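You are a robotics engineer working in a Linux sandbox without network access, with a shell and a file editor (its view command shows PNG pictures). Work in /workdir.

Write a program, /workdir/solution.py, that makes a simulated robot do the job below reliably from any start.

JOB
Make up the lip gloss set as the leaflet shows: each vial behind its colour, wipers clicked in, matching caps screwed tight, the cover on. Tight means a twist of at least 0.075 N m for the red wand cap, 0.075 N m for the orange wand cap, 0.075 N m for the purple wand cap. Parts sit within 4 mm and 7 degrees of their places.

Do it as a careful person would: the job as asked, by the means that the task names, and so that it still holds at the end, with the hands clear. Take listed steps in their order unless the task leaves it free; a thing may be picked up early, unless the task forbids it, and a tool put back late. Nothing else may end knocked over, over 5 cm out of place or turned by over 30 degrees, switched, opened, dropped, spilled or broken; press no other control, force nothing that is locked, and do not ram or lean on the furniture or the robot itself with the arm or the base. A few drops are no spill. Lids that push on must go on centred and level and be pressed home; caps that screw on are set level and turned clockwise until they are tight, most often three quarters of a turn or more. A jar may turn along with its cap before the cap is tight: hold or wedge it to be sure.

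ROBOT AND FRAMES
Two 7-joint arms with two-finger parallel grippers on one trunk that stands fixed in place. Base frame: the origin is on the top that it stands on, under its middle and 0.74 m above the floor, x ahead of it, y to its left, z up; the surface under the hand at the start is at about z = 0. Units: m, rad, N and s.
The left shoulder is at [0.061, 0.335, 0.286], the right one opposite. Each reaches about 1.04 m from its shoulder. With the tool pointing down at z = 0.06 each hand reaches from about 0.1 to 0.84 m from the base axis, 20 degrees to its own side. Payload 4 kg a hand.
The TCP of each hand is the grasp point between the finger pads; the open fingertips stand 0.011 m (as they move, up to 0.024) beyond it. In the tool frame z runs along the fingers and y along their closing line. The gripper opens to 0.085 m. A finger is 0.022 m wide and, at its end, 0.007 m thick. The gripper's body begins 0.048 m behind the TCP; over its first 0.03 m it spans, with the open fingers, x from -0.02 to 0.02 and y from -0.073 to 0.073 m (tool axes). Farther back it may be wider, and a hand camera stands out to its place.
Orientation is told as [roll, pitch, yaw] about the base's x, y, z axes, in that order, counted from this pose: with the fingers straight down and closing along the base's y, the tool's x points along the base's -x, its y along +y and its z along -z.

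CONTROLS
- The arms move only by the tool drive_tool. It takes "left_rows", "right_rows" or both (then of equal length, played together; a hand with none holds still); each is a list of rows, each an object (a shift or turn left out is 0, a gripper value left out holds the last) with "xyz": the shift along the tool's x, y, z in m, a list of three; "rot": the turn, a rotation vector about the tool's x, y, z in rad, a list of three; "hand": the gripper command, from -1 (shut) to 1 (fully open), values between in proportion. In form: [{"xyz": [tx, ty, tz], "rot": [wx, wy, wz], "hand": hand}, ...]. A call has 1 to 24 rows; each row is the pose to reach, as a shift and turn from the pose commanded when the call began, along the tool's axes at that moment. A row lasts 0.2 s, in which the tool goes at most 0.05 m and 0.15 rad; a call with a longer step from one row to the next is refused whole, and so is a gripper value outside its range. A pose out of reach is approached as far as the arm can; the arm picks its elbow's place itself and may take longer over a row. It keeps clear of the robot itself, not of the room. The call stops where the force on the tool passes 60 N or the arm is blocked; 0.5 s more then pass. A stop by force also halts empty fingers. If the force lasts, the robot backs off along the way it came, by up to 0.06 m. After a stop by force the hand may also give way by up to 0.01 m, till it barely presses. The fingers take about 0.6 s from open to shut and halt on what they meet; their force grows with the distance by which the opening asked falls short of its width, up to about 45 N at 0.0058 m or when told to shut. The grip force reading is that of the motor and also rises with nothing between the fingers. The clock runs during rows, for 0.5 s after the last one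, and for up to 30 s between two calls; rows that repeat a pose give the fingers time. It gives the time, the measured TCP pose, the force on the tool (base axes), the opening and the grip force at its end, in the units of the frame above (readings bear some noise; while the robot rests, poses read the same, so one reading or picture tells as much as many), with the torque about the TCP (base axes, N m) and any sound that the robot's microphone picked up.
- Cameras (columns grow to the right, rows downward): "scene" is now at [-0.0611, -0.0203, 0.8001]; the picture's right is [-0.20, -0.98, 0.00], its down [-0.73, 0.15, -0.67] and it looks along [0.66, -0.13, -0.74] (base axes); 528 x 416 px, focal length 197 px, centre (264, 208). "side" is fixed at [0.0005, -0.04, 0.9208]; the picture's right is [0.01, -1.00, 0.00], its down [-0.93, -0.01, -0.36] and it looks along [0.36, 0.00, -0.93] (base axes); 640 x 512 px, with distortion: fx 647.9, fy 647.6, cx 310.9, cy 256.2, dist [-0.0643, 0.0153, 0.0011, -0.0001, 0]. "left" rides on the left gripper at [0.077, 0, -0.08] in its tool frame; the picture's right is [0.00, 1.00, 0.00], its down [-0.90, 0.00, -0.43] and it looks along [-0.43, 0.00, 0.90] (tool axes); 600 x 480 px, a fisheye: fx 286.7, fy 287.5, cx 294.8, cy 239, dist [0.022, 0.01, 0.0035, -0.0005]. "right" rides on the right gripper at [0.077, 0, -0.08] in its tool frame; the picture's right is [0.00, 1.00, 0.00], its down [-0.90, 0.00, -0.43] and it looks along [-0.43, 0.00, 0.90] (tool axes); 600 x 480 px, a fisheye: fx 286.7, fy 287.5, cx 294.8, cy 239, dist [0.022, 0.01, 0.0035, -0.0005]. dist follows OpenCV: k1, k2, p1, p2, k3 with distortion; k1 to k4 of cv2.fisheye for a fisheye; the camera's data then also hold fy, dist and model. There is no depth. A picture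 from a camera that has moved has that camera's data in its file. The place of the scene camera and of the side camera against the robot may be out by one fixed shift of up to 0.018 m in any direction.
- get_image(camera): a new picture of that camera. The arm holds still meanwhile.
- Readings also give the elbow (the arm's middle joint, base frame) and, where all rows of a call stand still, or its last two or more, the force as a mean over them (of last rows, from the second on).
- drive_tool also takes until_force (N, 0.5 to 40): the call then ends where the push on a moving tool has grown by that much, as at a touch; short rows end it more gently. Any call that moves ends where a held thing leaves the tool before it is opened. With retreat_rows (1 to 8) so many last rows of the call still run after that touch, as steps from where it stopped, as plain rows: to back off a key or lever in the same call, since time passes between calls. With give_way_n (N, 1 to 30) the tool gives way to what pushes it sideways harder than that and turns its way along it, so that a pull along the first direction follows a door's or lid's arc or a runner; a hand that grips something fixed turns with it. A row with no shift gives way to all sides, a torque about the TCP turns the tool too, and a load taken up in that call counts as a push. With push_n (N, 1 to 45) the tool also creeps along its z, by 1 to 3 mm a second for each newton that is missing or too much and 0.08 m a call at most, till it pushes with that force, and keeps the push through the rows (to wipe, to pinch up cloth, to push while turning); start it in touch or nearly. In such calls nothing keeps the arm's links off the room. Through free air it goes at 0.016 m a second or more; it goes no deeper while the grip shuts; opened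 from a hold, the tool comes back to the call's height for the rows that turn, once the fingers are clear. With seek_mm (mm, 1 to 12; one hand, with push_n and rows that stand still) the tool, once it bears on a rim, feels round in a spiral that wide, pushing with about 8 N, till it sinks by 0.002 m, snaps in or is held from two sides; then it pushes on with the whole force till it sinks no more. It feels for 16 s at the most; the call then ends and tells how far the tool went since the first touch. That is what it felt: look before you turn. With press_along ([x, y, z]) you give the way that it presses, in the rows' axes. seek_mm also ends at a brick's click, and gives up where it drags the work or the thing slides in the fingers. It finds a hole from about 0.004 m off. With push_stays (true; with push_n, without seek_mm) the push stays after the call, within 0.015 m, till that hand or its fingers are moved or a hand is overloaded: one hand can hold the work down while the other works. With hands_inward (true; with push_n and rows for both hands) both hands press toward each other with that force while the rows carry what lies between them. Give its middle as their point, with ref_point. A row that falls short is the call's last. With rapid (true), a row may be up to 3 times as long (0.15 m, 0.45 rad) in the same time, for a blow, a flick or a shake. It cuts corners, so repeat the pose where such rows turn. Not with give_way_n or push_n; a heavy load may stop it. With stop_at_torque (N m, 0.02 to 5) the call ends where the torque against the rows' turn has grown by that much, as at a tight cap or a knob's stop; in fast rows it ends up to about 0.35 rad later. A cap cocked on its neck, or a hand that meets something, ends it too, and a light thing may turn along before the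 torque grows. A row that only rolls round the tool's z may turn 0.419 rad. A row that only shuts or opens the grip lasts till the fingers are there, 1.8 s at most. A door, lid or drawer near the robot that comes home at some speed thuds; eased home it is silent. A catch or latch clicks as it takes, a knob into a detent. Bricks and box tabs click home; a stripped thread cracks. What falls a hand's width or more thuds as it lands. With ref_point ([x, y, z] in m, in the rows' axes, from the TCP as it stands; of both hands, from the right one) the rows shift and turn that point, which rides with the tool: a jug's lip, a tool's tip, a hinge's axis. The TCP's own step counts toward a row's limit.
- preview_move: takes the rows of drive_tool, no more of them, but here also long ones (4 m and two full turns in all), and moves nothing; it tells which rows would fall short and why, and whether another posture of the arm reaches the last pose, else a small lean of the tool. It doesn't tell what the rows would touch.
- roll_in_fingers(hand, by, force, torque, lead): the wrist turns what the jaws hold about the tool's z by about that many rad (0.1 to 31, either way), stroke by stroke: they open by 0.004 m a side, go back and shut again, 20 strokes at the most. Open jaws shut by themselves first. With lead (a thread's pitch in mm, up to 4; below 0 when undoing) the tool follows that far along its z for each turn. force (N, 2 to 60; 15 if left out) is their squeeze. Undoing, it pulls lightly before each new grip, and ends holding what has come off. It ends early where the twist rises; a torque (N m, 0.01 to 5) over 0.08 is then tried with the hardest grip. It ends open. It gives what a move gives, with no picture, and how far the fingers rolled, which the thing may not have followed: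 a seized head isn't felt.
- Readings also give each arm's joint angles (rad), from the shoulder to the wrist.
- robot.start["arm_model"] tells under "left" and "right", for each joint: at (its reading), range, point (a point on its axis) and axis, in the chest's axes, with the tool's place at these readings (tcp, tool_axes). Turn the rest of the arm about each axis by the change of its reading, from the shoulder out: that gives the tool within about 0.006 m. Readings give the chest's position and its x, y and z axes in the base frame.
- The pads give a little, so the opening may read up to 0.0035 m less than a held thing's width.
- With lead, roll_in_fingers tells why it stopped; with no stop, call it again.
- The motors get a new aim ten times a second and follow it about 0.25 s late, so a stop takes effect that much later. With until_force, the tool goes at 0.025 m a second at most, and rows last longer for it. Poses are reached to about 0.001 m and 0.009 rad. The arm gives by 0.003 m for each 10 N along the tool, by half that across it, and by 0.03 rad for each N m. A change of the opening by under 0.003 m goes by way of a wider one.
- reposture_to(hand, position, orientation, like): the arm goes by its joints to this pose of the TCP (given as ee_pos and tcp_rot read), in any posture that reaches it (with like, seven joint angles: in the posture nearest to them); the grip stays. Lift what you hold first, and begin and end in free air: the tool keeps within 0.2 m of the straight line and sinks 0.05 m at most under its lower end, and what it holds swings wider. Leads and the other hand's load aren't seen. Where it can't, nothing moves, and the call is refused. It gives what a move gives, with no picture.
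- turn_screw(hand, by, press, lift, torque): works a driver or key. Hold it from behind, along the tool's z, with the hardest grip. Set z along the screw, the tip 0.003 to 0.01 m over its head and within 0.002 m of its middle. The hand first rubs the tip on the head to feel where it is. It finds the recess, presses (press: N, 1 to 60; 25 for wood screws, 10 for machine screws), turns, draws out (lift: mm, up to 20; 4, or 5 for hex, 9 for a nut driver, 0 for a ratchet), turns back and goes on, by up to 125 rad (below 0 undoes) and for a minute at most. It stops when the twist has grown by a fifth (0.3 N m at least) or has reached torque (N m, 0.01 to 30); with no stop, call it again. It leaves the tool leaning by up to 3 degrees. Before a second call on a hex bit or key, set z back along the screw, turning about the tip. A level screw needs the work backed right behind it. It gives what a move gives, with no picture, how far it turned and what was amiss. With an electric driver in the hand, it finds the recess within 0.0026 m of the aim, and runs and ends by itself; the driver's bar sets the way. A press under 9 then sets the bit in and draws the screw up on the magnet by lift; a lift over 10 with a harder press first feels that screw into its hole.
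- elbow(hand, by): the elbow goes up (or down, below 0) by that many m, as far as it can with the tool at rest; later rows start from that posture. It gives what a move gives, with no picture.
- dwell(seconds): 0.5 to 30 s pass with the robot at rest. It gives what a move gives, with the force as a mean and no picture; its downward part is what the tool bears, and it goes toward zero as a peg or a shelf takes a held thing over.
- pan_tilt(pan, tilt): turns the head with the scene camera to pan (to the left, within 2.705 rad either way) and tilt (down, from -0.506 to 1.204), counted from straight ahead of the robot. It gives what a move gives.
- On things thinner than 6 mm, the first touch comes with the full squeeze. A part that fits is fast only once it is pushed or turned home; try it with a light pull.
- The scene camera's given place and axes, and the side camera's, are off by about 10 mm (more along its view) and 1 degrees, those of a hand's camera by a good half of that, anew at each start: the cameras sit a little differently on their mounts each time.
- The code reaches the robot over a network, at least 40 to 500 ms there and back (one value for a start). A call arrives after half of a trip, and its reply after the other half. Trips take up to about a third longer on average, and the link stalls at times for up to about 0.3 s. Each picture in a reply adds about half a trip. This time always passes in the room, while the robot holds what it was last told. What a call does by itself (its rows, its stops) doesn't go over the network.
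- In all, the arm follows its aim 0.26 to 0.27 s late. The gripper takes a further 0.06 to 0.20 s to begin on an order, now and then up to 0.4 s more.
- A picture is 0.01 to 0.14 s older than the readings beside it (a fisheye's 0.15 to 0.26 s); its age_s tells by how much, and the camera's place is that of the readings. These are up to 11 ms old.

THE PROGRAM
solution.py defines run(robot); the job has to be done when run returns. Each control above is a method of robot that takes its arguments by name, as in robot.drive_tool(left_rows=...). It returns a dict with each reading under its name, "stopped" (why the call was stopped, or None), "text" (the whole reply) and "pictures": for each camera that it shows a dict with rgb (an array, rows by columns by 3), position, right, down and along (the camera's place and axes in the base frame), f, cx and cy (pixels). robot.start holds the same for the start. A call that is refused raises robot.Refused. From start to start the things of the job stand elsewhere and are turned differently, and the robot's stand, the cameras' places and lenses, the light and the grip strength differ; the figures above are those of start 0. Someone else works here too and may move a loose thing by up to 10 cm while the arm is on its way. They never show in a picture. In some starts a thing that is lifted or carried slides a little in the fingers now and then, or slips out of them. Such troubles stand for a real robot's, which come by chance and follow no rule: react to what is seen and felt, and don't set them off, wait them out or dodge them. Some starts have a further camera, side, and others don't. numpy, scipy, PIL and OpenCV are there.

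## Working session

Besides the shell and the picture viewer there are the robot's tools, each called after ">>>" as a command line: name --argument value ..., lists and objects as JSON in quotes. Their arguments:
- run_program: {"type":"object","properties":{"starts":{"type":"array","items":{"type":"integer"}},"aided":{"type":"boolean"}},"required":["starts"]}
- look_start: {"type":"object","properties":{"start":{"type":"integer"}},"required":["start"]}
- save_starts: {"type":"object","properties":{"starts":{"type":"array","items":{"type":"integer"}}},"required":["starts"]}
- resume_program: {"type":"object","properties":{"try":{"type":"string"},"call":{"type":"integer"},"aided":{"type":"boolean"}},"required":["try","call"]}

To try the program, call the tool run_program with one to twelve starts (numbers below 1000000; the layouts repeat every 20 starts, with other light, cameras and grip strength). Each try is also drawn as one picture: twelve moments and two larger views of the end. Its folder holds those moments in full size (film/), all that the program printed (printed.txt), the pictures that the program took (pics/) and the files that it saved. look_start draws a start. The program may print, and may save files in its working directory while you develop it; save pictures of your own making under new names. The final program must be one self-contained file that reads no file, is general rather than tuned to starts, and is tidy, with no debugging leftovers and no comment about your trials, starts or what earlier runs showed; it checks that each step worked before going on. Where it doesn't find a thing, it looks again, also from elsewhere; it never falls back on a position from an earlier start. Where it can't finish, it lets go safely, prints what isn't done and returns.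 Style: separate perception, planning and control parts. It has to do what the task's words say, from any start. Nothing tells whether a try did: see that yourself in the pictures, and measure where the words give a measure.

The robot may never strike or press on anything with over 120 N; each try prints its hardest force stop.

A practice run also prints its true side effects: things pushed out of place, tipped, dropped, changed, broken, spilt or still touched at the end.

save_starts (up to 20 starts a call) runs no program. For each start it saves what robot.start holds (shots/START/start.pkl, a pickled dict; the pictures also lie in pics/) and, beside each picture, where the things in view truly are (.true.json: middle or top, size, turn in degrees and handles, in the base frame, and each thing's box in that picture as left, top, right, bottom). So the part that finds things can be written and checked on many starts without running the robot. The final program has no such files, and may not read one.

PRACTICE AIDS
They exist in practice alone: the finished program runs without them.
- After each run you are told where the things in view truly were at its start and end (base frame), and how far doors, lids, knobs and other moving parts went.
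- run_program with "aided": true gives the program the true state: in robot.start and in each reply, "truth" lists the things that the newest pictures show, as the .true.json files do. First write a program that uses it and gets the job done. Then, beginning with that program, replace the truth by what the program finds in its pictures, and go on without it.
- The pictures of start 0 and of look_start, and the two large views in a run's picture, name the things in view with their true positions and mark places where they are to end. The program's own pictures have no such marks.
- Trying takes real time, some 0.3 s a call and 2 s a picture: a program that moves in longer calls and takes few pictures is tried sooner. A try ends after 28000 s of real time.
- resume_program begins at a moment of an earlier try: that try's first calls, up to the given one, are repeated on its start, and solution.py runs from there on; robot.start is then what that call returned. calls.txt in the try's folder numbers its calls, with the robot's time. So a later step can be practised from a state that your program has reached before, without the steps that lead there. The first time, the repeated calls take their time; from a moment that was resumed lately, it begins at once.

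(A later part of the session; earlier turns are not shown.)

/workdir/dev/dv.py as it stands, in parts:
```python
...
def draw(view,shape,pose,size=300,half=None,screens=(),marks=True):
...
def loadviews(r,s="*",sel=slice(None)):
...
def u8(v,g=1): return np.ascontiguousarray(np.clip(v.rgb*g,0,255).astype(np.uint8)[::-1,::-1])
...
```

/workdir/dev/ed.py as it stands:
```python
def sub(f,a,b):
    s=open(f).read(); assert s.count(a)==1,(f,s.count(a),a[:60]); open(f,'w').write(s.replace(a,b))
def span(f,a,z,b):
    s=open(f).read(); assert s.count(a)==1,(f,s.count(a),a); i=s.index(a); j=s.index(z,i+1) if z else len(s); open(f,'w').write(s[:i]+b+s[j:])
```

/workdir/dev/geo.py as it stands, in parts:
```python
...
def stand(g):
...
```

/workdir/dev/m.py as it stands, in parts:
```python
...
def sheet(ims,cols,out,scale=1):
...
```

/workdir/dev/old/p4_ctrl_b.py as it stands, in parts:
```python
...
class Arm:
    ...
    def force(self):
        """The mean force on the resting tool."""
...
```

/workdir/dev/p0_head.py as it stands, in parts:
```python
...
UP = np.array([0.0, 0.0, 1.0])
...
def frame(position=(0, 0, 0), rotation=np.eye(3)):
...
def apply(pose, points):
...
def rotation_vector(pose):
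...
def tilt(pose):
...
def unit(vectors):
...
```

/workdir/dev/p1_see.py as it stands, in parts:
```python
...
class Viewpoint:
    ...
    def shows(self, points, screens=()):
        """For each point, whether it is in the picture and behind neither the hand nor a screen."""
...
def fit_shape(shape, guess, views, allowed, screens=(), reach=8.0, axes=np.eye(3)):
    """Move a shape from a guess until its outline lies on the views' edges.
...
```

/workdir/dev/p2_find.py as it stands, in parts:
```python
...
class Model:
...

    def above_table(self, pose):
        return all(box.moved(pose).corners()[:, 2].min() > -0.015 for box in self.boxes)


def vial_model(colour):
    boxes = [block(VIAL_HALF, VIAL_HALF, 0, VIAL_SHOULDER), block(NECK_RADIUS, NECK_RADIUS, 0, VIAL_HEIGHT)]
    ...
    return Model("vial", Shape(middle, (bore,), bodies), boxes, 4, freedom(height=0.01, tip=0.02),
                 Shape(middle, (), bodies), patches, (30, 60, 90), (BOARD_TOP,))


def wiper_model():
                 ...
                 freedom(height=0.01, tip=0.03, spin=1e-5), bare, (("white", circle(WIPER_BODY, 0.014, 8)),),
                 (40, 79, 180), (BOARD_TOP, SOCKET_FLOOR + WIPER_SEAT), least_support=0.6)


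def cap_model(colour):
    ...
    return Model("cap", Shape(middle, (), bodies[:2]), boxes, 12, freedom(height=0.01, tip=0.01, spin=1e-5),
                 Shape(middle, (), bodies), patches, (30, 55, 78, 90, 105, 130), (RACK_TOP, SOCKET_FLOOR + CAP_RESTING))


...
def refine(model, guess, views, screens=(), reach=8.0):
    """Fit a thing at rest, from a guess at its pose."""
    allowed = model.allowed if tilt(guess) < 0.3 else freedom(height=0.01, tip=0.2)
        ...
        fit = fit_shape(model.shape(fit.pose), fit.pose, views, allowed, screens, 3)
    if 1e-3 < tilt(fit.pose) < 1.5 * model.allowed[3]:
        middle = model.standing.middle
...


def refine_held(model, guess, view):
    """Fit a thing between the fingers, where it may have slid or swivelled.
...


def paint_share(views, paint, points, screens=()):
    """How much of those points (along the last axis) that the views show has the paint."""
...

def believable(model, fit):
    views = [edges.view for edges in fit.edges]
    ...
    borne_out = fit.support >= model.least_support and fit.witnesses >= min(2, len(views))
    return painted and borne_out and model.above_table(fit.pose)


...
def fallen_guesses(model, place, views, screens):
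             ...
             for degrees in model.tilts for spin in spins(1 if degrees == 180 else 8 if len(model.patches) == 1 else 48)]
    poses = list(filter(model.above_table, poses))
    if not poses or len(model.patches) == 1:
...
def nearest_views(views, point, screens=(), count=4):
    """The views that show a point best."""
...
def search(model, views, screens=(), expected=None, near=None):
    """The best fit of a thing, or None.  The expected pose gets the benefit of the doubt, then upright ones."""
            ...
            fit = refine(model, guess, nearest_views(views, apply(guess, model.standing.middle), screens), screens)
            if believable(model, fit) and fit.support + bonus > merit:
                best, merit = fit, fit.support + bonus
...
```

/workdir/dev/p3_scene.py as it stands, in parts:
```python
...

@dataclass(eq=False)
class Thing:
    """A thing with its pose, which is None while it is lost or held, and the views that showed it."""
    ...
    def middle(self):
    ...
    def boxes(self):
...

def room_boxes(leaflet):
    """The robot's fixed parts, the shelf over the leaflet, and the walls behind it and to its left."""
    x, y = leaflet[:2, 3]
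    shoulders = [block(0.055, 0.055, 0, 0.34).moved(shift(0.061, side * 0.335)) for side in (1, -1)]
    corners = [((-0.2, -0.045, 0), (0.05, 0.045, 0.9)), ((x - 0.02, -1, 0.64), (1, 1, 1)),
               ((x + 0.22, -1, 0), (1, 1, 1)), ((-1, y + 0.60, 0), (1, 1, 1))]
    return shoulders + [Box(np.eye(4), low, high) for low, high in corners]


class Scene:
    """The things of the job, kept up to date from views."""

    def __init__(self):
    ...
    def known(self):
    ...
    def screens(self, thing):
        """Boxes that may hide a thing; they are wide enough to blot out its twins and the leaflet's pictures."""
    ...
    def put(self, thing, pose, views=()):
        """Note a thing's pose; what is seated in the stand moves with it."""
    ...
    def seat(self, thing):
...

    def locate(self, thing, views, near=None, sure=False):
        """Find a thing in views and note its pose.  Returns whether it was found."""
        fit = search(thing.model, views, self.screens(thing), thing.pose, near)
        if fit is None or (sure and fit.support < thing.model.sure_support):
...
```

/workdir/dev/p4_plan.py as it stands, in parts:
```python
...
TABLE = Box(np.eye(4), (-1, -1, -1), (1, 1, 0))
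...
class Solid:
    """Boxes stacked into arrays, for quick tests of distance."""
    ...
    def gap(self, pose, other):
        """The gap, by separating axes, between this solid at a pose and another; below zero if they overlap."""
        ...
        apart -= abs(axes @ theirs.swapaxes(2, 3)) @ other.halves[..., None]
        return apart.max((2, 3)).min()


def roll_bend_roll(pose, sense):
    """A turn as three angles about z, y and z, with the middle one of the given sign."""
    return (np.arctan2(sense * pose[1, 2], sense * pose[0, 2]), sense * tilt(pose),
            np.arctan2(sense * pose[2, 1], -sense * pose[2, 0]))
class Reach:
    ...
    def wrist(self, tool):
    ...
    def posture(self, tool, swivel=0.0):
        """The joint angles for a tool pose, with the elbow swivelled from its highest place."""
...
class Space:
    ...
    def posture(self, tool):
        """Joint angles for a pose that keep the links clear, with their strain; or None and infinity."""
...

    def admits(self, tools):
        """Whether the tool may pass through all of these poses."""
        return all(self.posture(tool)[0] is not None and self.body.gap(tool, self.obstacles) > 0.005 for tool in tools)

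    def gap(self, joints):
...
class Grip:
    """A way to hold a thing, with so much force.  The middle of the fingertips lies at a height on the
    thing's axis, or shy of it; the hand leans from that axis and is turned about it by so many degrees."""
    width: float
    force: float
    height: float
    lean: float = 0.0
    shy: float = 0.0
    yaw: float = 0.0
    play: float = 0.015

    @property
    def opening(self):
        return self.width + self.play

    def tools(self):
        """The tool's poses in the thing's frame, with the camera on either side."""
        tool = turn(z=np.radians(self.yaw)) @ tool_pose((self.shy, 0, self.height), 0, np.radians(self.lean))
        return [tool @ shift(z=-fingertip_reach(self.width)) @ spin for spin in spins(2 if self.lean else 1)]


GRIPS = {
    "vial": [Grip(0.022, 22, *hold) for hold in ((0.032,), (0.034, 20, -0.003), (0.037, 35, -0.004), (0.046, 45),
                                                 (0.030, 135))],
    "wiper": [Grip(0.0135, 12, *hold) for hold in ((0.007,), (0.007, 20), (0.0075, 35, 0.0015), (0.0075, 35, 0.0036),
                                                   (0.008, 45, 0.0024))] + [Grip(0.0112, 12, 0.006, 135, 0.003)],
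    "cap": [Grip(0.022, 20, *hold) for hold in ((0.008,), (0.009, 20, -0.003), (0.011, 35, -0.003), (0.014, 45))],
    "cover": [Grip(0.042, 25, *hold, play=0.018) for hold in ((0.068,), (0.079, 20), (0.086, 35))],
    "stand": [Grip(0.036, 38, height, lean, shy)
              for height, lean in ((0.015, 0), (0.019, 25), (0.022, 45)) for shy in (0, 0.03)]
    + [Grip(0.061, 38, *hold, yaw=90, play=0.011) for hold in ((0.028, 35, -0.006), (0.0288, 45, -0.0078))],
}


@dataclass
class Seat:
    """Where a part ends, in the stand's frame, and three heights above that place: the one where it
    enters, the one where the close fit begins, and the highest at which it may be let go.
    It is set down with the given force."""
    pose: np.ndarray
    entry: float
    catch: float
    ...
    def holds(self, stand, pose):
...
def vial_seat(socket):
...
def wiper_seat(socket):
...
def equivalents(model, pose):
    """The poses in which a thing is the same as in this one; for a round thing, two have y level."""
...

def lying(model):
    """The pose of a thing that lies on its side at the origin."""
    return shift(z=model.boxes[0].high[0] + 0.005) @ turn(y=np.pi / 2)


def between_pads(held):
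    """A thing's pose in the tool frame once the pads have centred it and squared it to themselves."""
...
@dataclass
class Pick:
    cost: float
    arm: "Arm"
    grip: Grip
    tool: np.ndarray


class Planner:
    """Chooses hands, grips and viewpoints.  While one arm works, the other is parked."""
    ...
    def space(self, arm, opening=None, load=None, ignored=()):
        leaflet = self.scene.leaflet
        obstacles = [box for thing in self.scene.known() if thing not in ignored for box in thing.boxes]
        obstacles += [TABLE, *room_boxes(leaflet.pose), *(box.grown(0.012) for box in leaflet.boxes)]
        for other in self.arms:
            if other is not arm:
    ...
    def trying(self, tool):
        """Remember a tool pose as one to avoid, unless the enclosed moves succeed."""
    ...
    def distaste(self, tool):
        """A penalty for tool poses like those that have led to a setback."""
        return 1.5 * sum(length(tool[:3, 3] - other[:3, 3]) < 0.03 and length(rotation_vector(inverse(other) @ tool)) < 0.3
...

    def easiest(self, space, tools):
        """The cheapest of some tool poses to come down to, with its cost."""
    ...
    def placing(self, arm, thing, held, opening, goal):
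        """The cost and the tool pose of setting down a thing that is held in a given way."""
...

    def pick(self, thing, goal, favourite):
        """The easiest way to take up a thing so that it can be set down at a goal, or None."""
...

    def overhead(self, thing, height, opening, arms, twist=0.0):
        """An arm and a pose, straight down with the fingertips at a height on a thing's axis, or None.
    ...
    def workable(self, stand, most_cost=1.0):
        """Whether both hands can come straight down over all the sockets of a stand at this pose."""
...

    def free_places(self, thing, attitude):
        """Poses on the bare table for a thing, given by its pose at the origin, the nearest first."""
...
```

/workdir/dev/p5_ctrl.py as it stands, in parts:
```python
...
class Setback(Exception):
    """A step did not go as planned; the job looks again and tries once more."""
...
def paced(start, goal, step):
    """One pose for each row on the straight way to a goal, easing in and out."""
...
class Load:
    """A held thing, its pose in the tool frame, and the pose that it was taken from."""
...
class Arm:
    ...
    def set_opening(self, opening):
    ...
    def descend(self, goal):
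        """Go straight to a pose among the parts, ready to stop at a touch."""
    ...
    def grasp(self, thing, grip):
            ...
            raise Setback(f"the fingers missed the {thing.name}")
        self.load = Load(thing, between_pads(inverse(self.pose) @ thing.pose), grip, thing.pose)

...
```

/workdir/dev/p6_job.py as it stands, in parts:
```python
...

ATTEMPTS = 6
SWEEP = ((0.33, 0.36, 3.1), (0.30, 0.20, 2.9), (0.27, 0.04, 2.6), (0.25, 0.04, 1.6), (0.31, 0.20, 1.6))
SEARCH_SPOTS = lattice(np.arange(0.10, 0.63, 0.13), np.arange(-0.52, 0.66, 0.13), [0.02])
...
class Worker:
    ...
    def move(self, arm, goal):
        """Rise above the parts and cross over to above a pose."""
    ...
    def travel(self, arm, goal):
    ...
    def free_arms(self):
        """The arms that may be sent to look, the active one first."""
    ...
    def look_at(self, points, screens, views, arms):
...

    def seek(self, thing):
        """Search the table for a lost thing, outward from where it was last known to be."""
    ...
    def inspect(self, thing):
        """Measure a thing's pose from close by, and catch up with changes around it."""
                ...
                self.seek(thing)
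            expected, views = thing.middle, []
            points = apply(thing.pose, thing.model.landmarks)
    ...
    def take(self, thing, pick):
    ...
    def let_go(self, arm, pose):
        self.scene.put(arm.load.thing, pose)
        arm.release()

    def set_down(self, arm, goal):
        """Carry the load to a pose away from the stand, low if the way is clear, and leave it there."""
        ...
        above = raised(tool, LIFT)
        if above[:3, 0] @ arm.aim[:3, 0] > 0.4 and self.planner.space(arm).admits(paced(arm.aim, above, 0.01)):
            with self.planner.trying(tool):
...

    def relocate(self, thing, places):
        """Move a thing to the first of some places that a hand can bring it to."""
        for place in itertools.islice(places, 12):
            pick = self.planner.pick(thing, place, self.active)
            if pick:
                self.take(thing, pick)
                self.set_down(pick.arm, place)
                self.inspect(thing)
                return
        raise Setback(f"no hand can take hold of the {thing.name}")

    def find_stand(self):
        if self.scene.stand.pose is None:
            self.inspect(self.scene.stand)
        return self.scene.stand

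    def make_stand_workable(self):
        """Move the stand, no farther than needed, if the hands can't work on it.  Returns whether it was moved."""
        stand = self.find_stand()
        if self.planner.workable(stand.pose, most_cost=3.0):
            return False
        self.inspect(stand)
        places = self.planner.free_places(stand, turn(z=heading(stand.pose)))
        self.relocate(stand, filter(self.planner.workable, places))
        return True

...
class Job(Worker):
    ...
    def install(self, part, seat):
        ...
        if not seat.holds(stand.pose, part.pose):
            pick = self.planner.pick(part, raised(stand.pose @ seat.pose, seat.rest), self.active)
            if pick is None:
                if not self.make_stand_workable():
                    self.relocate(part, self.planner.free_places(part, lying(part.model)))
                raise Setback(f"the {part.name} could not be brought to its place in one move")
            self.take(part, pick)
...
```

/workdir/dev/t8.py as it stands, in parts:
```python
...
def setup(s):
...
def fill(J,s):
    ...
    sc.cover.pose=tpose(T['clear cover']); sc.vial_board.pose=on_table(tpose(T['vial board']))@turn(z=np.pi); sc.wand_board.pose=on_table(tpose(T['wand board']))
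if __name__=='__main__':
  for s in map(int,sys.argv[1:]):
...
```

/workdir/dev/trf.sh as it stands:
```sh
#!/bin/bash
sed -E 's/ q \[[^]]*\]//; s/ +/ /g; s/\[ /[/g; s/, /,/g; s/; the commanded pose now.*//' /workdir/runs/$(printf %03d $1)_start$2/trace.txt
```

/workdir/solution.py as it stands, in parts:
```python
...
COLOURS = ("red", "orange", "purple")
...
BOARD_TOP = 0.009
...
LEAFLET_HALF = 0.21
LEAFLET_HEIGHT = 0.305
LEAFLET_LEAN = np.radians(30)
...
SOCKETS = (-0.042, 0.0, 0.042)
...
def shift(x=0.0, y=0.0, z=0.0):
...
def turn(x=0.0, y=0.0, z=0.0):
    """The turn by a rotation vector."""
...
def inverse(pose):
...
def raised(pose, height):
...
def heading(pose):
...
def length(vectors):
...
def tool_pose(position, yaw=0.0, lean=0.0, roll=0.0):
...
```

View /workdir/runs/016_start3/film.png

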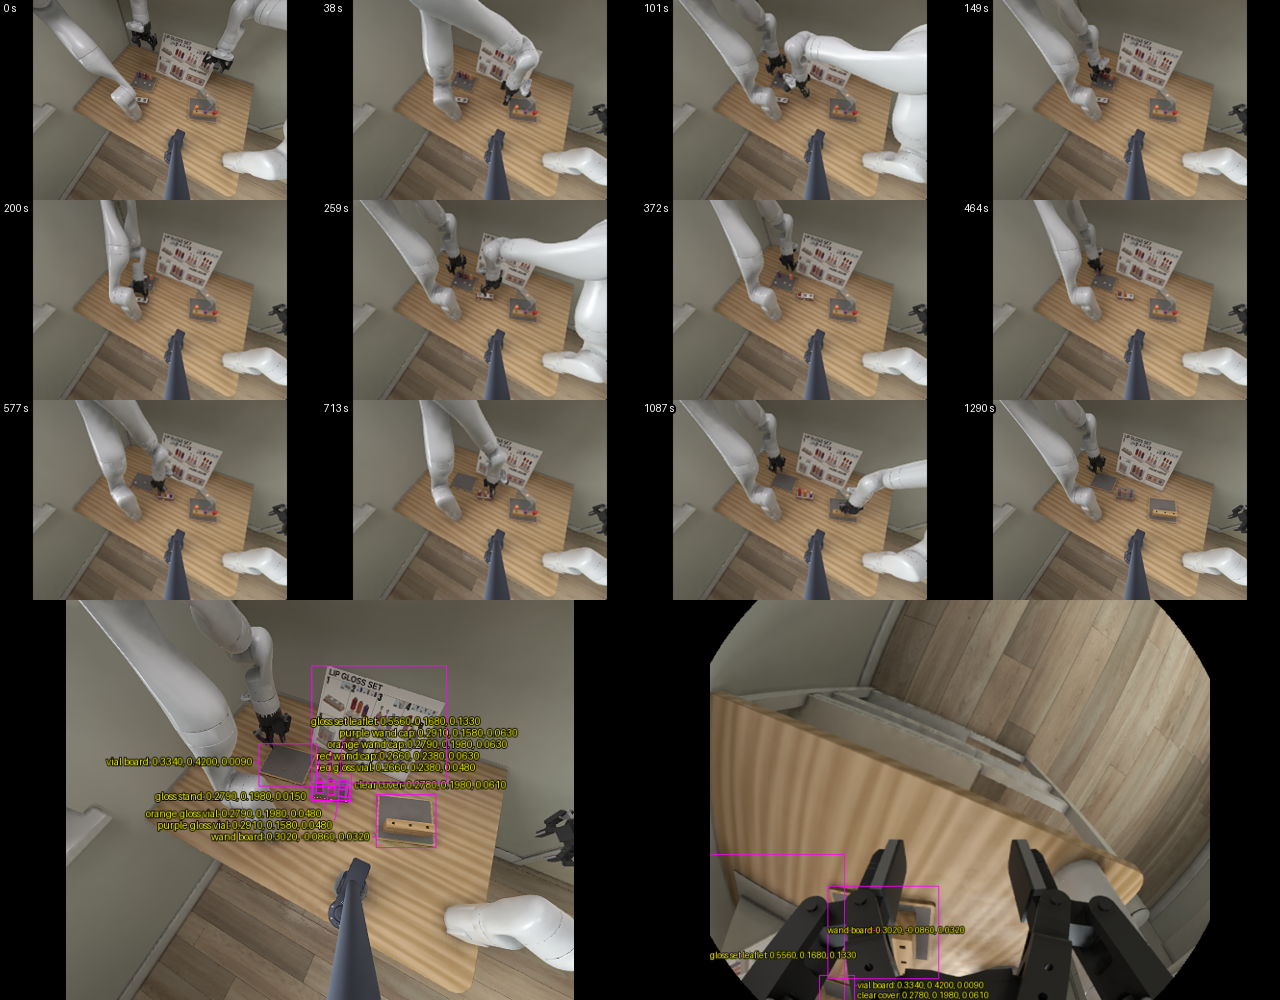

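```bash
cd /workdir/dev; cp ../solution.py /tmp/sol16.py; mkdir -p bak16; cp p?_*.py bak16/; ./trf.sh 16 12 | grep -B6 "SETBACK the wiper slipped" | cut -c1-250 | tail -5; cat > t16.py <<'EOF'
# Monte Carlo: can a fallen part be planned back?
from t8 import *
def scatter(J,th,rng):
    sc=J.scene; a=th.middle.copy(); th.pose=None
    while True:
        p=a+(sc.stand.middle-a)*rng.random()+rng.normal(0,.05,3)
        tl={'vial':90,'wiper':79,'cap':80 if rng.random()<.5 else 90}[th.model.kind]
        r=th.model.boxes[0].high[0]; mid=np.array(th.model.standing.middle)
        for lvl in (0,BOARD_TOP):
            P=shift(*p[:2],lvl+r*(1 if tl!=80 else 1.2))@turn(z=rng.random()*6.28)@turn(y=np.radians(tl))@shift(*-mid)
            obs=Solid([b for t in sc.known() for b in t.boxes]+room_boxes(sc.leaflet.pose))
            if Solid(th.model.boxes).gap(raised(P,.004),obs)>0: sc.put(th,P); return
if __name__=='__main__':
  tot={}
  for s in map(int,sys.argv[1:]):
    rng=np.random.default_rng(s); rob,J=setup(s); P=J.planner; sc=J.scene; out=[]; t0=time.time()
    for kind,f in (('vials',vial_seat),('wipers',wiper_seat),('caps',cap_seat)):
        for n in range(4):
            sc.seated.clear(); fill(J,s)
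            if not P.workable(sc.stand.pose,3.): sc.stand.pose=next(filter(P.workable,P.free_places(sc.stand,turn(z=heading(sc.stand.pose)))))
            for k2,f2 in (('vials',vial_seat),('wipers',wiper_seat)):
                if k2==kind: break
                for c,x in zip(COLOURS,SOCKETS): t=getattr(sc,k2)[c]; t.pose=sc.stand.pose@f2(x).pose; sc.seat(t)
            th=getattr(sc,kind)[COLOURS[n%3]]; seat=f(SOCKETS[n%3])
            if th.pose is None: continue
            scatter(J,th,rng); goal=raised(sc.stand.pose@seat.pose,seat.rest)
            pk=P.pick(th,goal,J.active); r='D'
            if not pk:
                r='R' if P.staging(th,P.lying_places(th,goal),J.active) else 'X'
                if r=='X': out.append('%s%s'%(kind[:2],np.int32(np.r_[th.middle*1e3,np.degrees(np.arctan2(th.pose[1,2],th.pose[0,2]))])))
            tot[kind+r]=tot.get(kind+r,0)+1
    print(s,*out,'%.0fs'%(time.time()-t0),flush=True)
  print(sorted(tot.items()))
EOF
cat > e1.py <<'EOF'
from ed import *
f='p4_plan.py'
span(f,'''    """A way to hold a thing''','''@dataclass
class Seat''','''    """A way to hold a thing, with so much force.  The middle of the fingertips lies at a height on the
    thing's axis, or shy of it.  The hand leans from that axis, is turned about it (yaw) and is twisted
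    about its own axis by so many degrees."""
    width: float
    force: float
    height: float
    lean: float = 0.0
    shy: float = 0.0
    yaw: float = 0.0
    twist: float = 0.0
    play: float = 0.015

    @property
    def opening(self):
        return self.width + self.play

    def tools(self):
        """The tool's poses in the thing's frame, with the camera on either side."""
        lean, yaw, twist = np.radians((self.lean, self.yaw, self.twist))
        tips = turn(z=yaw) @ tool_pose((self.shy, 0, self.height), 0, lean) @ turn(z=twist)
        return [tips @ shift(z=-fingertip_reach(self.width)) @ spin for spin in spins(2 if lean else 1)]


GRIPS = {
    "vial": [Grip(0.022, 22, *hold) for hold in ((0.032,), (0.034, 20, -0.003), (0.037, 35, -0.004), (0.046, 45),
                                                 (0.046, 56, -0.002))],
    "wiper": [Grip(0.014, 12, *hold) for hold in ((0.007,), (0.007, 20), (0.0075, 35, 0.0015), (0.009, 35, 0.0015),
                                                  (0.0075, 35, 0.0036), (0.008, 45, 0.0024), (0.009, 56, 0.0005))],
    "cap": [Grip(0.022, 20, *hold) for hold in ((0.008,), (0.009, 20, -0.003), (0.011, 35, -0.003), (0.014, 45),
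                                                (0.016, 56, -0.002))],
    "cover": [Grip(0.042, 25, *hold, play=0.018) for hold in ((0.068,), (0.079, 20), (0.086, 35))],
    "stand": [Grip(0.036, 38, height, lean, shy)
              for height, lean in ((0.015, 0), (0.019, 25), (0.022, 45)) for shy in (0, 0.03)]
    + [Grip(0.061, 38, *hold, yaw=90, play=0.011) for hold in ((0.028, 35, -0.006), (0.0288, 45, -0.0078))],
}

# Grips that serve only to lift a fallen part out of a tight place.
PINCHES = {
    "vial": [Grip(0.022, 22, *hold, play=0.01) for hold in lattice((0.012, 0.03, 0.05), (65, 90, 115), (-0.004, 0.001))],
    "cap": [Grip(0.022, 20, *hold, play=0.01) for hold in lattice((0.006, 0.022), (60, 85, 110), (-0.005, -0.001))],
    "wiper": [Grip(0.0155, 12, 0.009, lean, shy, twist=twist, play=0.01)
              for lean, shy in ((54, 0), (79, -0.002), (104, 0)) for twist in (0, 45, 90, 135)],
}


''')
span(f,'''    def pick(self''','''    def overhead''','''    def holds(self, thing, grips, favourite=None):
        """The ways in which a hand can take hold of a thing, the easiest first."""
        picks = []
        for grip, arm in itertools.product(grips, self.arms):
            space = self.space(arm, grip.opening, finger_boxes(grip.width), [thing])
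            for grasp in grip.tools():
                cost, tool = self.easiest(space, [pose @ grasp for pose in equivalents(thing.model, thing.pose)])
                cost += 2.5 * length(arm.reach.wrist(tool)) + 20 * abs(grip.shy) + 0.3 * (arm is not favourite)
                if cost < np.inf:
                    picks.append(Pick(cost + 0.02 * (grip.twist % 90), arm, grip, tool))
        return sorted(picks, key=lambda pick: pick.cost)

    def easiest_carry(self, thing, picks, goal):
        """Of some ways to take up a thing, the easiest by which it can be set down at a goal, or None."""
        least, best = np.inf, None
        for pick in picks:
            if pick.cost < least:
                held = inverse(pick.tool) @ thing.pose
                cost = pick.cost + self.placing(pick.arm, thing, held, pick.grip.opening, goal)[0]
                if cost < least:
                    least, best = cost, pick
        return best

    def pick(self, thing, goal, favourite):
        return self.easiest_carry(thing, self.holds(thing, GRIPS[thing.model.kind], favourite), goal)

    def staging(self, thing, places, favourite):
        """A way to take up a thing, and the first of some places that it can then be brought to; or None."""
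        picks = self.holds(thing, GRIPS[thing.model.kind] + PINCHES.get(thing.model.kind, []), favourite)
        for place in itertools.islice(places, 12 if picks else 0):
            pick = self.easiest_carry(thing, picks, place)
            if pick:
                return pick, place
        return None

''')
span(f,'''    def free_places''',None,'''    def free_places(self, thing, attitude, yaws=(0, 30, -30, 60, -60, 90), step=0.02):
        """Poses on the bare table for a thing, given by its pose at the origin, the nearest first."""
        body, obstacles = Solid(thing.model.boxes), self.space(self.arms[0], ignored=[thing]).obstacles
        places = lattice(np.arange(0.16, 0.45, step), np.arange(-0.3, 0.31, step), np.radians(yaws))
        for x, y, yaw in sorted(places, key=lambda p: length(p[:2] - thing.middle[:2]) + 0.03 * abs(p[2])):
            pose = shift(x, y) @ turn(z=yaw) @ attitude
            if all(body.gap(shift(*offset) @ pose, obstacles) > 0 for offset in circle(0.025, 0.004, 6)):
                yield pose

    def lying_places(self, thing, goal):
        """Free poses on its side from which a part can be brought to a goal in one move."""
        grips = [grip for grip in GRIPS[thing.model.kind] if grip.lean >= 45]
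        for place in self.free_places(thing, lying(thing.model), range(-135, 181, 45), 0.04) if grips else ():
            twin = replace(thing, pose=place)
            if self.easiest_carry(twin, self.holds(twin, grips), goal):
                yield place
''')
sub(f,'''        leaflet = self.scene.leaflet
        obstacles = [box for thing in self.scene.known() if thing not in ignored for box in thing.boxes]
        obstacles += [TABLE, *room_boxes(leaflet.pose), *(box.grown(0.012) for box in leaflet.boxes)]
''','''        if self.scene.stand in ignored:
            ignored = [*ignored, *self.scene.seated]
        obstacles = [box for thing in self.scene.known() if thing not in ignored for box in thing.boxes]
        obstacles += [TABLE, *room_boxes(self.scene.leaflet.pose)]
''')
span(f,'''def lying(model)''','''def between_pads''','''def lying(model):
    """The pose of a part that lies on its side at the origin."""
    return shift(z=model.boxes[0].high[0]) @ turn(y=np.radians(model.tilts[0])) @ shift(z=-model.standing.middle[2])


''')
f='p2_find.py'
sub(f,'(30, 60, 90)','(90, 60, 30)'); sub(f,'(40, 79, 180)','(79, 40, 180)'); sub(f,'(30, 55, 78, 90, 105, 130)','(90, 78, 55, 30, 105, 130)')
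f='p3_scene.py'
span(f,'''def room_boxes''','''class Scene''','''def room_boxes(leaflet):
    """The robot's fixed parts, the shelf over the leaflet, the walls behind it and to its left,
    and a safety margin round all of it but its foot."""
    x, y = leaflet[:2, 3]
    shoulders = [block(0.055, 0.055, 0, 0.34).moved(shift(0.061, side * 0.335)) for side in (1, -1)]
    corners = [((-0.2, -0.045, 0), (0.05, 0.045, 0.9)), ((x - 0.02, -1, 0.64), (1, 1, 1)),
               ((x + 0.22, -1, 0), (1, 1, 1)), ((-1, y + 0.60, 0), (1, 1, 1))]
    margin = block(0, LEAFLET_HALF, 0.07, LEAFLET_HEIGHT).grown(0.013).moved(leaflet @ turn(y=LEAFLET_LEAN))
    return [*shoulders, *(Box(np.eye(4), low, high) for low, high in corners), margin]


''')
sub('p5_ctrl.py','''        self.load = Load(thing, between_pads(inverse(self.pose) @ thing.pose), grip, thing.pose)''','''        held = inverse(self.pose) @ thing.pose
        self.load = Load(thing, held if grip.twist else between_pads(held), grip, thing.pose)''')
span('p6_job.py','''        for place in itertools.islice(places, 12):''','''    def find_stand''','''        plan = self.planner.staging(thing, places, self.active)
        if plan is None:
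            raise Setback(f"no hand can take hold of the {thing.name}")
        pick, place = plan
        self.take(thing, pick)
        self.set_down(pick.arm, place)
        self.inspect(thing)

''')
EOF
python3 e1.py; grep -n "ignored" p4_plan.py
```

```text
#177 t=498 fit_wiper>take>grasp>squeeze>set_opening L [236.9 333.8 38.5] [0.0,-0.351,-2.621] F [0.4,-0.4,0.1] T [0.02,0.02,-0.03] w 14.4 15.7 | 
#178 t=500 fit_wiper>take>glide L [237.8 332.9 59.2] [0.0,-0.349,-2.624] F [-0.1,0.7,-0.8] T [0.03,-0.01,-0.01] w 14.4 15.6 | 
#179 t=502 fit_wiper>insert>hover>move>glide L [237.5 332.8 157.3] [0.0,-0.349,-2.621] F [0.2,-0.5,-0.5] T [0.0,0.0,-0.03] w 14.4 16.2 | 
#180 t=506 fit_wiper>insert>hover>move>reposture L [339.6 77.2 156.7] [0.003,-0.351,2.122] F [-0.4,0.3,-0.3] T [0.02,-0.01,0.0] w 10.2 0.0 | stopped (left hand): the held thing left the tool; the commanded pose is now the measured one
 SETBACK the wiper slipped out of the fingers
285:    def space(self, arm, opening=None, load=None, ignored=()):
286:        if self.scene.stand in ignored:
287:            ignored = [*ignored, *self.scene.seated]
288:        obstacles = [box for thing in self.scene.known() if thing not in ignored for box in thing.boxes]
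426:        ignored = [self.scene.stand, *self.scene.seated]
428:            space = self.space(arm, 0.034, [], ignored)
438:        body, obstacles = Solid(thing.model.boxes), self.space(self.arms[0], ignored=[thing]).obstacles
```

```bash
cd /workdir/dev; cat > e1.py <<'EOF'
from ed import *
f='p4_plan.py'
sub(f,'''        if self.scene.stand in ignored:
            ignored = [*ignored, *self.scene.seated]
''','')
sub(f,'''        body, obstacles = Solid(thing.model.boxes), self.space(self.arms[0], ignored=[thing]).obstacles
''','''        body = Solid(thing.model.boxes)
        obstacles = self.space(self.arms[0], ignored=[thing, *self.scene.seated]).obstacles
''')
sub(f,'''class Pick:
    cost: float
    arm: "Arm"
    grip: Grip
    tool: np.ndarray
''','''class Pick:
    """A way to take up a thing: the tool's pose, and the thing's pose in the tool frame."""
    cost: float
    arm: "Arm"
    grip: Grip
    tool: np.ndarray
    held: np.ndarray
''')
sub(f,'''def holds(self, thing, grips, favourite=None):
        """The ways in which a hand can take hold of a thing, the easiest first."""''','''def picks(self, thing, pose, grips, favourite=None):
        """The ways in which a hand can take hold of a thing at a pose, the easiest first."""''')
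sub(f,'[pose @ grasp for pose in equivalents(thing.model, thing.pose)]','[same @ grasp for same in equivalents(thing.model, pose)]')
sub(f,'arm, grip, tool))','arm, grip, tool, inverse(grasp)))')
sub(f,'''                held = inverse(pick.tool) @ thing.pose
''','')
sub(f,'thing, held, pick.grip.opening','thing, pick.held, pick.grip.opening')
sub(f,'self.holds(thing, GRIPS[thing.model.kind], favourite)','self.picks(thing, thing.pose, GRIPS[thing.model.kind], favourite)')
sub(f,'self.holds(thing, GRIPS[thing.model.kind] +','self.picks(thing, thing.pose, GRIPS[thing.model.kind] +')
sub(f,'''            twin = replace(thing, pose=place)
            if self.easiest_carry(twin, self.holds(twin, grips), goal):''','''            if self.easiest_carry(thing, self.picks(thing, place, grips), goal):''')
f='p6_job.py'
sub(f,'''            pick = self.planner.pick(part, raised(stand.pose @ seat.pose, seat.rest), self.active)
''','''            goal = raised(stand.pose @ seat.pose, seat.rest)
            pick = self.planner.pick(part, goal, self.active)
''')
sub(f,'self.planner.free_places(part, lying(part.model))','self.planner.lying_places(part, goal)')
sub(f,'''        self.scene.put(arm.load.thing, pose)
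''','''        arm.load.thing.last_axis = pose[:3, 0]
        self.scene.put(arm.load.thing, pose)
''')
sub(f,'ATTEMPTS = 6','ATTEMPTS = 8')
f='p2_find.py'
span(f,'''    if 1e-3 < tilt(fit.pose)''','''def refine_held''','''    if tilt(fit.pose) < 1.5 * model.allowed[3] and model.allowed[2] > 0.001:
        middle = model.standing.middle
        upright = shift(*apply(fit.pose, middle) - middle) @ turn(z=heading(fit.pose))
        allowed = model.allowed * (1, 1, 1, 1e-4, 1e-4, 1)
        if 0 < model.levels[0] - upright[2, 3] < 0.005:
            upright[2, 3], allowed[2] = model.levels[0], 1e-5
        fit = fit_shape(model.standing, upright, views, allowed, screens, 3)
    return fit


''')
sub(f,'''    """Fit a thing at rest, from a guess at its pose."""''','''    """Fit a thing at rest, from a guess at its pose.  One that is nearly upright is set upright,
    and back on its usual level if it seems to have sunk in."""''')
EOF
python3 e1.py; export OMP_NUM_THREADS=1; python3 t16.py 0 1 2 3 4 5 6 7 8 9 > o1.txt & python3 t16.py 10 11 12 13 14 15 16 17 18 19; wait; cat o1.txt
```

```text
10 ca[297 -76  22 137] 6s
11 5s
12 wi[ 245  306   16 -144] ca[ 269 -233   22  -80] 7s
13 wi[259 293   7 -45] 4s
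14 vi[258 238  19 166] vi[196 116  10  26] vi[ 317  306   19 -109] wi[174 279  16 112] ca[271  13  10 160] 30s
15 7s
16 vi[335  67  19 -16] wi[266 344  16 139] ca[292 -50  10 -24] ca[ 250 -212   19  -56] 9s
17 vi[230 330  19 125] wi[171 349  16 -97] ca[133 -60  22   3] 7s
18 7s
19 wi[405  95   7  66] ca[ 171 -151   10   73] ca[213 -11  10 -23] 6s
[('capsD', 8), ('capsR', 24), ('capsX', 8), ('vialsD', 6), ('vialsR', 29), ('vialsX', 5), ('wipersD', 17), ('wipersR', 17), ('wipersX', 6)]
0 vi[394 215  19 115] 6s
1 vi[383 322  19 -90] wi[ 307  485    7 -139] ca[310 -74  19  88] ca[314  -6  22 151] ca[ 429 -104   22  112] 6s
2 wi[249 245   7  18] wi[301 129   7  -9] 11s
3 vi[232 426  19 172] wi[ 144  440    7 -123] wi[333 164   7 -13] 11s
4 ca[ 156  -70   10 -170] 5s
5 wi[310 291  16 -21] wi[231 222   7 -55] 5s
6 vi[391 172  10  85] ca[ 191 -240   22  -82] ca[ 324 -377   22   42] 4s
7 vi[333 274  19 167] wi[300 344  16  86] 6s
8 vi[238   8  19 142] wi[ 195  167    7 -156] 7s
9 wi[ 255  379   16 -131] ca[275 -53  19  -7] 9s
[('capsD', 9), ('capsR', 24), ('capsX', 7), ('vialsD', 10), ('vialsR', 24), ('vialsX', 6), ('wipersD', 20), ('wipersR', 10), ('wipersX', 10)]
```

```bash
cd /workdir/dev; python3 - <<'EOF'
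from ed import *
sub('t16.py',"if r=='X': out.append(","if r=='X': out.append('%d/%d'%(len(P.picks(th,th.pose,GRIPS[th.model.kind]+PINCHES[th.model.kind])),len(list(itertools.islice(P.lying_places(th,goal),12))))+")
EOF
export OMP_NUM_THREADS=1; python3 t16.py 0 1 2 3 5 6 7 8 > o1.txt & python3 t16.py 10 12 13 14 16 17 19; wait; cat o1.txt
```

```text
10 0/12ca[297 -76  22 137] 9s
12 0/12wi[ 245  306   16 -144] 0/12ca[ 269 -233   22  -80] 11s
13 0/12wi[259 293   7 -45] 5s
14 18/0vi[258 238  19 166] 0/0vi[196 116  10  26] 6/0vi[ 317  306   19 -109] 0/12wi[174 279  16 112] 0/12ca[271  13  10 160] 41s
16 0/12vi[335  67  19 -16] 1/12wi[266 344  16 139] 0/12ca[292 -50  10 -24] 0/12ca[ 250 -212   19  -56] 26s
17 0/12vi[230 330  19 125] 0/12wi[171 349  16 -97] 0/12ca[133 -60  22   3] 19s
19 0/12wi[405  95   7  66] 0/12ca[ 171 -151   10   73] 0/12ca[213 -11  10 -23] 15s
[('capsD', 5), ('capsR', 15), ('capsX', 8), ('vialsD', 3), ('vialsR', 20), ('vialsX', 5), ('wipersD', 10), ('wipersR', 12), ('wipersX', 6)]
0 0/12vi[394 215  19 115] 8s
1 0/12vi[383 322  19 -90] 0/12wi[ 307  485    7 -139] 0/12ca[310 -74  19  88] 0/12ca[314  -6  22 151] 0/12ca[ 429 -104   22  112] 17s
2 0/12wi[249 245   7  18] 0/12wi[301 129   7  -9] 17s
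3 4/12vi[232 426  19 172] 1/12wi[ 144  440    7 -123] 0/12wi[333 164   7 -13] 16s
5 0/12wi[310 291  16 -21] 0/12wi[231 222   7 -55] 8s
6 0/12vi[391 172  10  85] 0/12ca[ 191 -240   22  -82] 0/12ca[ 324 -377   22   42] 11s
7 0/12vi[333 274  19 167] 0/12wi[300 344  16  86] 7s
8 0/12vi[238   8  19 142] 0/12wi[ 195  167    7 -156] 10s
[('capsD', 8), ('capsR', 19), ('capsX', 5), ('vialsD', 8), ('vialsR', 18), ('vialsX', 6), ('wipersD', 15), ('wipersR', 8), ('wipersX', 9)]
```

```bash
cd /workdir/dev; cat > e1.py <<'EOF'
from ed import *
f='p4_plan.py'
sub(f,'''    def admits(self, tools):
        """Whether the tool may pass through all of these poses."""
        return all(self.posture(tool)[0] is not None and self.body.gap(tool, self.obstacles) > 0.005 for tool in tools)''',
'''    def admits(self, tools, margin):
        """Whether the tool may pass through all of these poses."""
        return all(self.body.gap(tool, self.obstacles) > margin and self.posture(tool)[1] < np.inf for tool in tools)''')
sub(f,'''        return apart.max((2, 3)).min()
''','''        return apart.max((2, 3)).min()

    def stands_free(self, pose, other, margin):
        """Whether this solid, resting at a pose, has so much room on all sides."""
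        return all(self.gap(shift(*offset) @ pose, other) > 0 for offset in circle(margin, 0.005, 6))
''')
sub(f,'''            if all(body.gap(shift(*offset) @ pose, obstacles) > 0 for offset in circle(0.025, 0.004, 6)):''','''            if body.stands_free(pose, obstacles, 0.025):''')
open(f,'a').write('''
    def exits(self, thing):
        """Level shifts that bring a fallen part into the open without hitting anything, the shortest first."""
        body, obstacles = Solid(thing.model.boxes), self.space(self.arms[0], ignored=[thing]).obstacles
        pose = equivalents(thing.model, thing.pose)[0]
        least_gap = min(0, body.gap(raised(pose, 0.005), obstacles)) - 0.002
        ways = apply(turn(z=np.arctan2(pose[1, 2], pose[0, 2])), circle(1.0, 0, 24))
        for distance in np.arange(0.01, 0.15, 0.01):
            ways = [way for way in ways if body.gap(shift(*distance * way + 0.005 * UP) @ pose, obstacles) > least_gap]
            yield from (distance * way for way in ways
                        if distance > 0.025 and body.stands_free(shift(*distance * way) @ pose, obstacles, 0.02))

    def shove(self, thing):
        """An arm, and the two ends of a stroke of its shut fingers that pushes a fallen part into the open; or None."""
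        fingers, body = Solid(finger_boxes(0)), Solid(thing.boxes)
        spaces = {arm: self.space(arm, 0.0, [], [thing]) for arm in self.arms}
        for way in itertools.islice(self.exits(thing), 60):
            for lean, height, spin in itertools.product((0, 0.35, 0.7), (-0.003, 0.004), spins(8)):
                start = (shift(*thing.middle + height * UP) @ spin @ tool_pose((0, 0, 0), np.arctan2(way[1], way[0]), lean)
                         @ shift(z=-fingertip_reach(0)))
                while fingers.gap(start, body) < 0.003:
                    start = shift(*-0.002 * unit(way)) @ start
                end = shift(*way + 0.003 * unit(way)) @ start
                for arm, space in spaces.items():
                    if space.admits(np.linspace(start, end, 9), 0.001) and space.cost(start) + 9 * self.distaste(start) < 9:
                        return arm, start, end
        return None

''')
f='p2_find.py'
span(f,'''    def above_table''','''def vial_model''','''    def can_rest(self, pose, supports):
        """Whether a pose is above the table and, for a fallen thing, on it or on one of some boxes."""
        if any(box.moved(pose).corners()[:, 2].min() < -0.015 for box in self.boxes):
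            return False
        axis = lattice([0], [0], [z for box in self.boxes for z in (box.low[2], box.high[2])])
        beneath = apply(pose, axis) - (self.boxes[0].high[1] + 0.007) * UP
        return (tilt(pose) < 0.3 or beneath[:, 2].min() < BOARD_TOP
                or any(box.distance(beneath).min() < 0.002 for box in supports))


''')
sub(f,'def believable(model, fit):','def believable(model, fit, screens):')
sub(f,'model.above_table(fit.pose)','model.can_rest(fit.pose, screens)')
sub(f,'believable(model, fit) and','believable(model, fit, screens) and')
sub(f,'list(filter(model.above_table, poses))','[pose for pose in poses if model.can_rest(pose, screens)]')
f='p3_scene.py'
sub(f,'''near=None, sure=False):
        """Find a thing in views and note its pose.  Returns whether it was found."""
        fit = search(thing.model, views, self.screens(thing), thing.pose, near)''','''near=None, sure=False, decoys=()):
        """Find a thing in views, outside the decoy boxes, and note its pose.  Returns whether it was found."""
        fit = search(thing.model, views, [*self.screens(thing), *decoys], thing.pose, near)''')
f='p6_job.py'
sub(f,'.admits(paced(arm.aim, above, 0.01))','.admits(paced(arm.aim, above, 0.01), 0.005)')
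span(f,'''    def seek(''','''            expected, views = thing.middle''','''    def sightings(self, thing):
        """Search the table for a lost thing, outward from where it was last known to be.
        Pauses at each sighting; if the search is taken up again, that one was false."""
        views, decoys, spots, centre = [], [], list(SEARCH_SPOTS), thing.last_place
        while spots:
            here = self.active.pose[:3, 3]
            spot = spots.pop(np.argmin([length(s - centre) + 0.4 * length(s - here) for s in spots]))
            near = [view for view in views if length(view.eye - spot) < 0.27 and view.shows([spot])[0]]
            if len(near) < 3:
                views = nearest_views(views, spot, count=12) + self.look_at([spot], (), near, self.free_arms())
                if len(views) > 1 and self.scene.locate(thing, nearest_views(views, spot, count=5), decoys=decoys):
                    decoys += [box.grown(0.005) for box in thing.boxes]
                    yield
        raise Setback(f"the {thing.name} is nowhere to be seen")

    def inspect(self, thing):
        """Measure a thing's pose from close by, and catch up with changes around it."""
        sightings = self.sightings(thing)
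        for _ in range(6):
            if thing.pose is None:
                next(sightings)
''')
span(f,'''    def relocate(''','''    def find_stand''','''    def relocate(self, thing, places):
        """Move a thing to the first of some places that a hand can bring it to.  Returns whether there was one."""
        plan = self.planner.staging(thing, places, self.active)
        if plan:
            pick, place = plan
            self.take(thing, pick)
            self.set_down(pick.arm, place)
        return plan is not None

    def shove(self, thing):
        """Push a fallen part out of a place where no hand can take hold of it."""
        plan = self.planner.shove(thing) if tilt(thing.pose) > 0.3 else None
        if plan is None:
            raise Setback(f"no hand can take hold of the {thing.name}")
        arm, start, end = plan
        self.travel(arm, start)
        with self.planner.trying(start):
            arm.set_opening(0.0)
            arm.descend(start)
            arm.descend(end)
        self.scene.put(thing, shift(*end[:3, 3] - start[:3, 3]) @ thing.pose)

''')
sub(f,'''        self.relocate(stand, filter(self.planner.workable, places))
        return True''','''        moved = self.relocate(stand, filter(self.planner.workable, places))
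        if moved:
            self.inspect(stand)
        return moved''')
sub(f,'''                if not self.make_stand_workable():
                    self.relocate(part, self.planner.lying_places(part, goal))
''','''                if not self.make_stand_workable() and not self.relocate(part, self.planner.lying_places(part, goal)):
                    self.shove(part)
''')
sub('t16.py',"else 'X'","else 'S' if P.shove(th) else 'X'")
EOF
python3 e1.py; export OMP_NUM_THREADS=1; python3 t16.py 0 1 2 3 5 6 7 8 > o1.txt & python3 t16.py 10 12 13 14 16 17 19; wait; cat o1.txt
```

```text
10 9s
12 9s
13 4s
14 25s
16 8s
17 0/12vi[230 330  19 125] 10s
19 10s
[('capsD', 5), ('capsR', 15), ('capsS', 8), ('vialsD', 3), ('vialsR', 20), ('vialsS', 4), ('vialsX', 1), ('wipersD', 10), ('wipersR', 12), ('wipersS', 6)]
0 4s
1 0/12vi[383 322  19 -90] 0/12ca[310 -74  19  88] 23s
2 14s
3 1/12wi[ 144  440    7 -123] 29s
5 6s
6 4s
7 0/12wi[300 344  16  86] 13s
8 5s
[('capsD', 8), ('capsR', 19), ('capsS', 4), ('capsX', 1), ('vialsD', 8), ('vialsR', 18), ('vialsS', 5), ('vialsX', 1), ('wipersD', 15), ('wipersR', 8), ('wipersS', 7), ('wipersX', 2)]
```

```bash
cd /workdir/dev; cat > e1.py <<'EOF'
from ed import *
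f='p4_plan.py'
span(f,'''        """A penalty for tool poses''','''    def easiest(''','''        """A penalty for tool poses like one that has led to a setback; after two they are ruled out."""
        count = sum(length(tool[:3, 3] - other[:3, 3]) < 0.02 and length(rotation_vector(inverse(other) @ tool)) < 0.25
                    for other in self.spurned)
        return 1.5 * count if count < 2 else np.inf

''')
sub(f,'space.cost(start) + 9 * self.distaste(start) < 9','space.cost(start) < np.inf and not self.distaste(start)')
sub(f,'''            if self.easiest_carry(thing, self.picks(thing, place, grips), goal):
''','''            if all(self.easiest_carry(thing, self.picks(thing, place @ turn(x=skew), grips), goal) for skew in (-0.2, 0.2)):
''')
EOF
python3 e1.py; cat > t17.py <<'EOF'
from t8 import *
for s in (14,17):
    rob,J=setup(s); P=J.planner; sc=J.scene; fill(J,s)
    for c,x in zip(COLOURS,SOCKETS): t=sc.vials[c]; t.pose=sc.stand.pose@vial_seat(x).pose; sc.seat(t)
    for w in sc.wipers.values():
        p0=w.pose.copy(); out=[]
        for d in ((0,0),(-.002,0),(-.005,0),(-.01,0),(-.02,0),(0,-.005),(0,.005)):
            w.pose=shift(*d)@p0; w.pose[2,3]=.009
            pk=P.pick(w,raised(sc.stand.pose@wiper_seat(0).pose,.009),J.active); out.append(pk and '%s%d,%.1f,%.1f/%.1f'%(pk.arm.side[0],pk.grip.lean,pk.grip.height*1e3,pk.grip.shy*1e3,pk.cost))
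        w.pose=p0; print(s,np.int32(p0[:3,3]*1e3),*out)
EOF
python3 t17.py; cat > t14.py <<'EOF'
from dv import *
V=loadviews(16,14,slice(36,44)); ims=[u8(V[k]) for k in (0,1)]; m=wiper_model(); P=shift(.191,.301,.0095)
ims+=[draw(V[k],m.standing,P,480,half=50) for k in (0,1)]
sheet(ims,2,'/workdir/view/a.png')
f=refine(m,P,V[:2]); print(f.support,[ (h.sum(),len(h)) for h in f.hits],paint_share(V[:2],'white',apply(f.pose,m.patches[0][1])))
EOF
python3 t14.py
```

```text
14 [168 409   9] l35,9.0,1.5/2.9 l35,9.0,1.5/2.8 l35,9.0,1.5/3.7 l35,9.0,1.5/3.6 l35,9.0,1.5/3.5 l35,9.0,1.5/2.8 l35,9.0,1.5/2.9
14 [180 355   9] r20,7.0,0.0/3.8 l35,9.0,1.5/3.3 l35,9.0,1.5/3.5 l35,9.0,1.5/3.6 l35,9.0,1.5/3.6 r20,7.0,0.0/4.2 l35,9.0,1.5/3.2
14 [191 301   9] r20,7.0,0.0/3.4 r20,7.0,0.0/3.7 l35,9.0,1.5/3.7 l35,9.0,1.5/3.7 l35,9.0,1.5/3.6 r20,7.0,0.0/3.5 r20,7.0,0.0/3.6
17 [208 444   9] l20,7.0,0.0/2.1 l20,7.0,0.0/2.4 l20,7.0,0.0/2.4 l20,7.0,0.0/2.4 l20,7.0,0.0/2.7 l20,7.0,0.0/2.5 l20,7.0,0.0/2.1
17 [203 389   9] l20,7.0,0.0/2.8 l20,7.0,0.0/3.2 l20,7.0,0.0/3.4 l35,7.5,3.6/3.7 l35,9.0,1.5/3.3 l35,9.0,1.5/2.8 l35,9.0,1.5/2.9
17 [198 334   9] r20,7.0,0.0/3.3 l35,9.0,1.5/3.2 l35,9.0,1.5/3.7 l35,9.0,1.5/3.7 l35,9.0,1.5/3.7 r20,7.0,0.0/3.3 r20,7.0,0.0/3.4
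1.0 [(np.int64(48), 48), (np.int64(0), 0)] 0.5769607843137254
```

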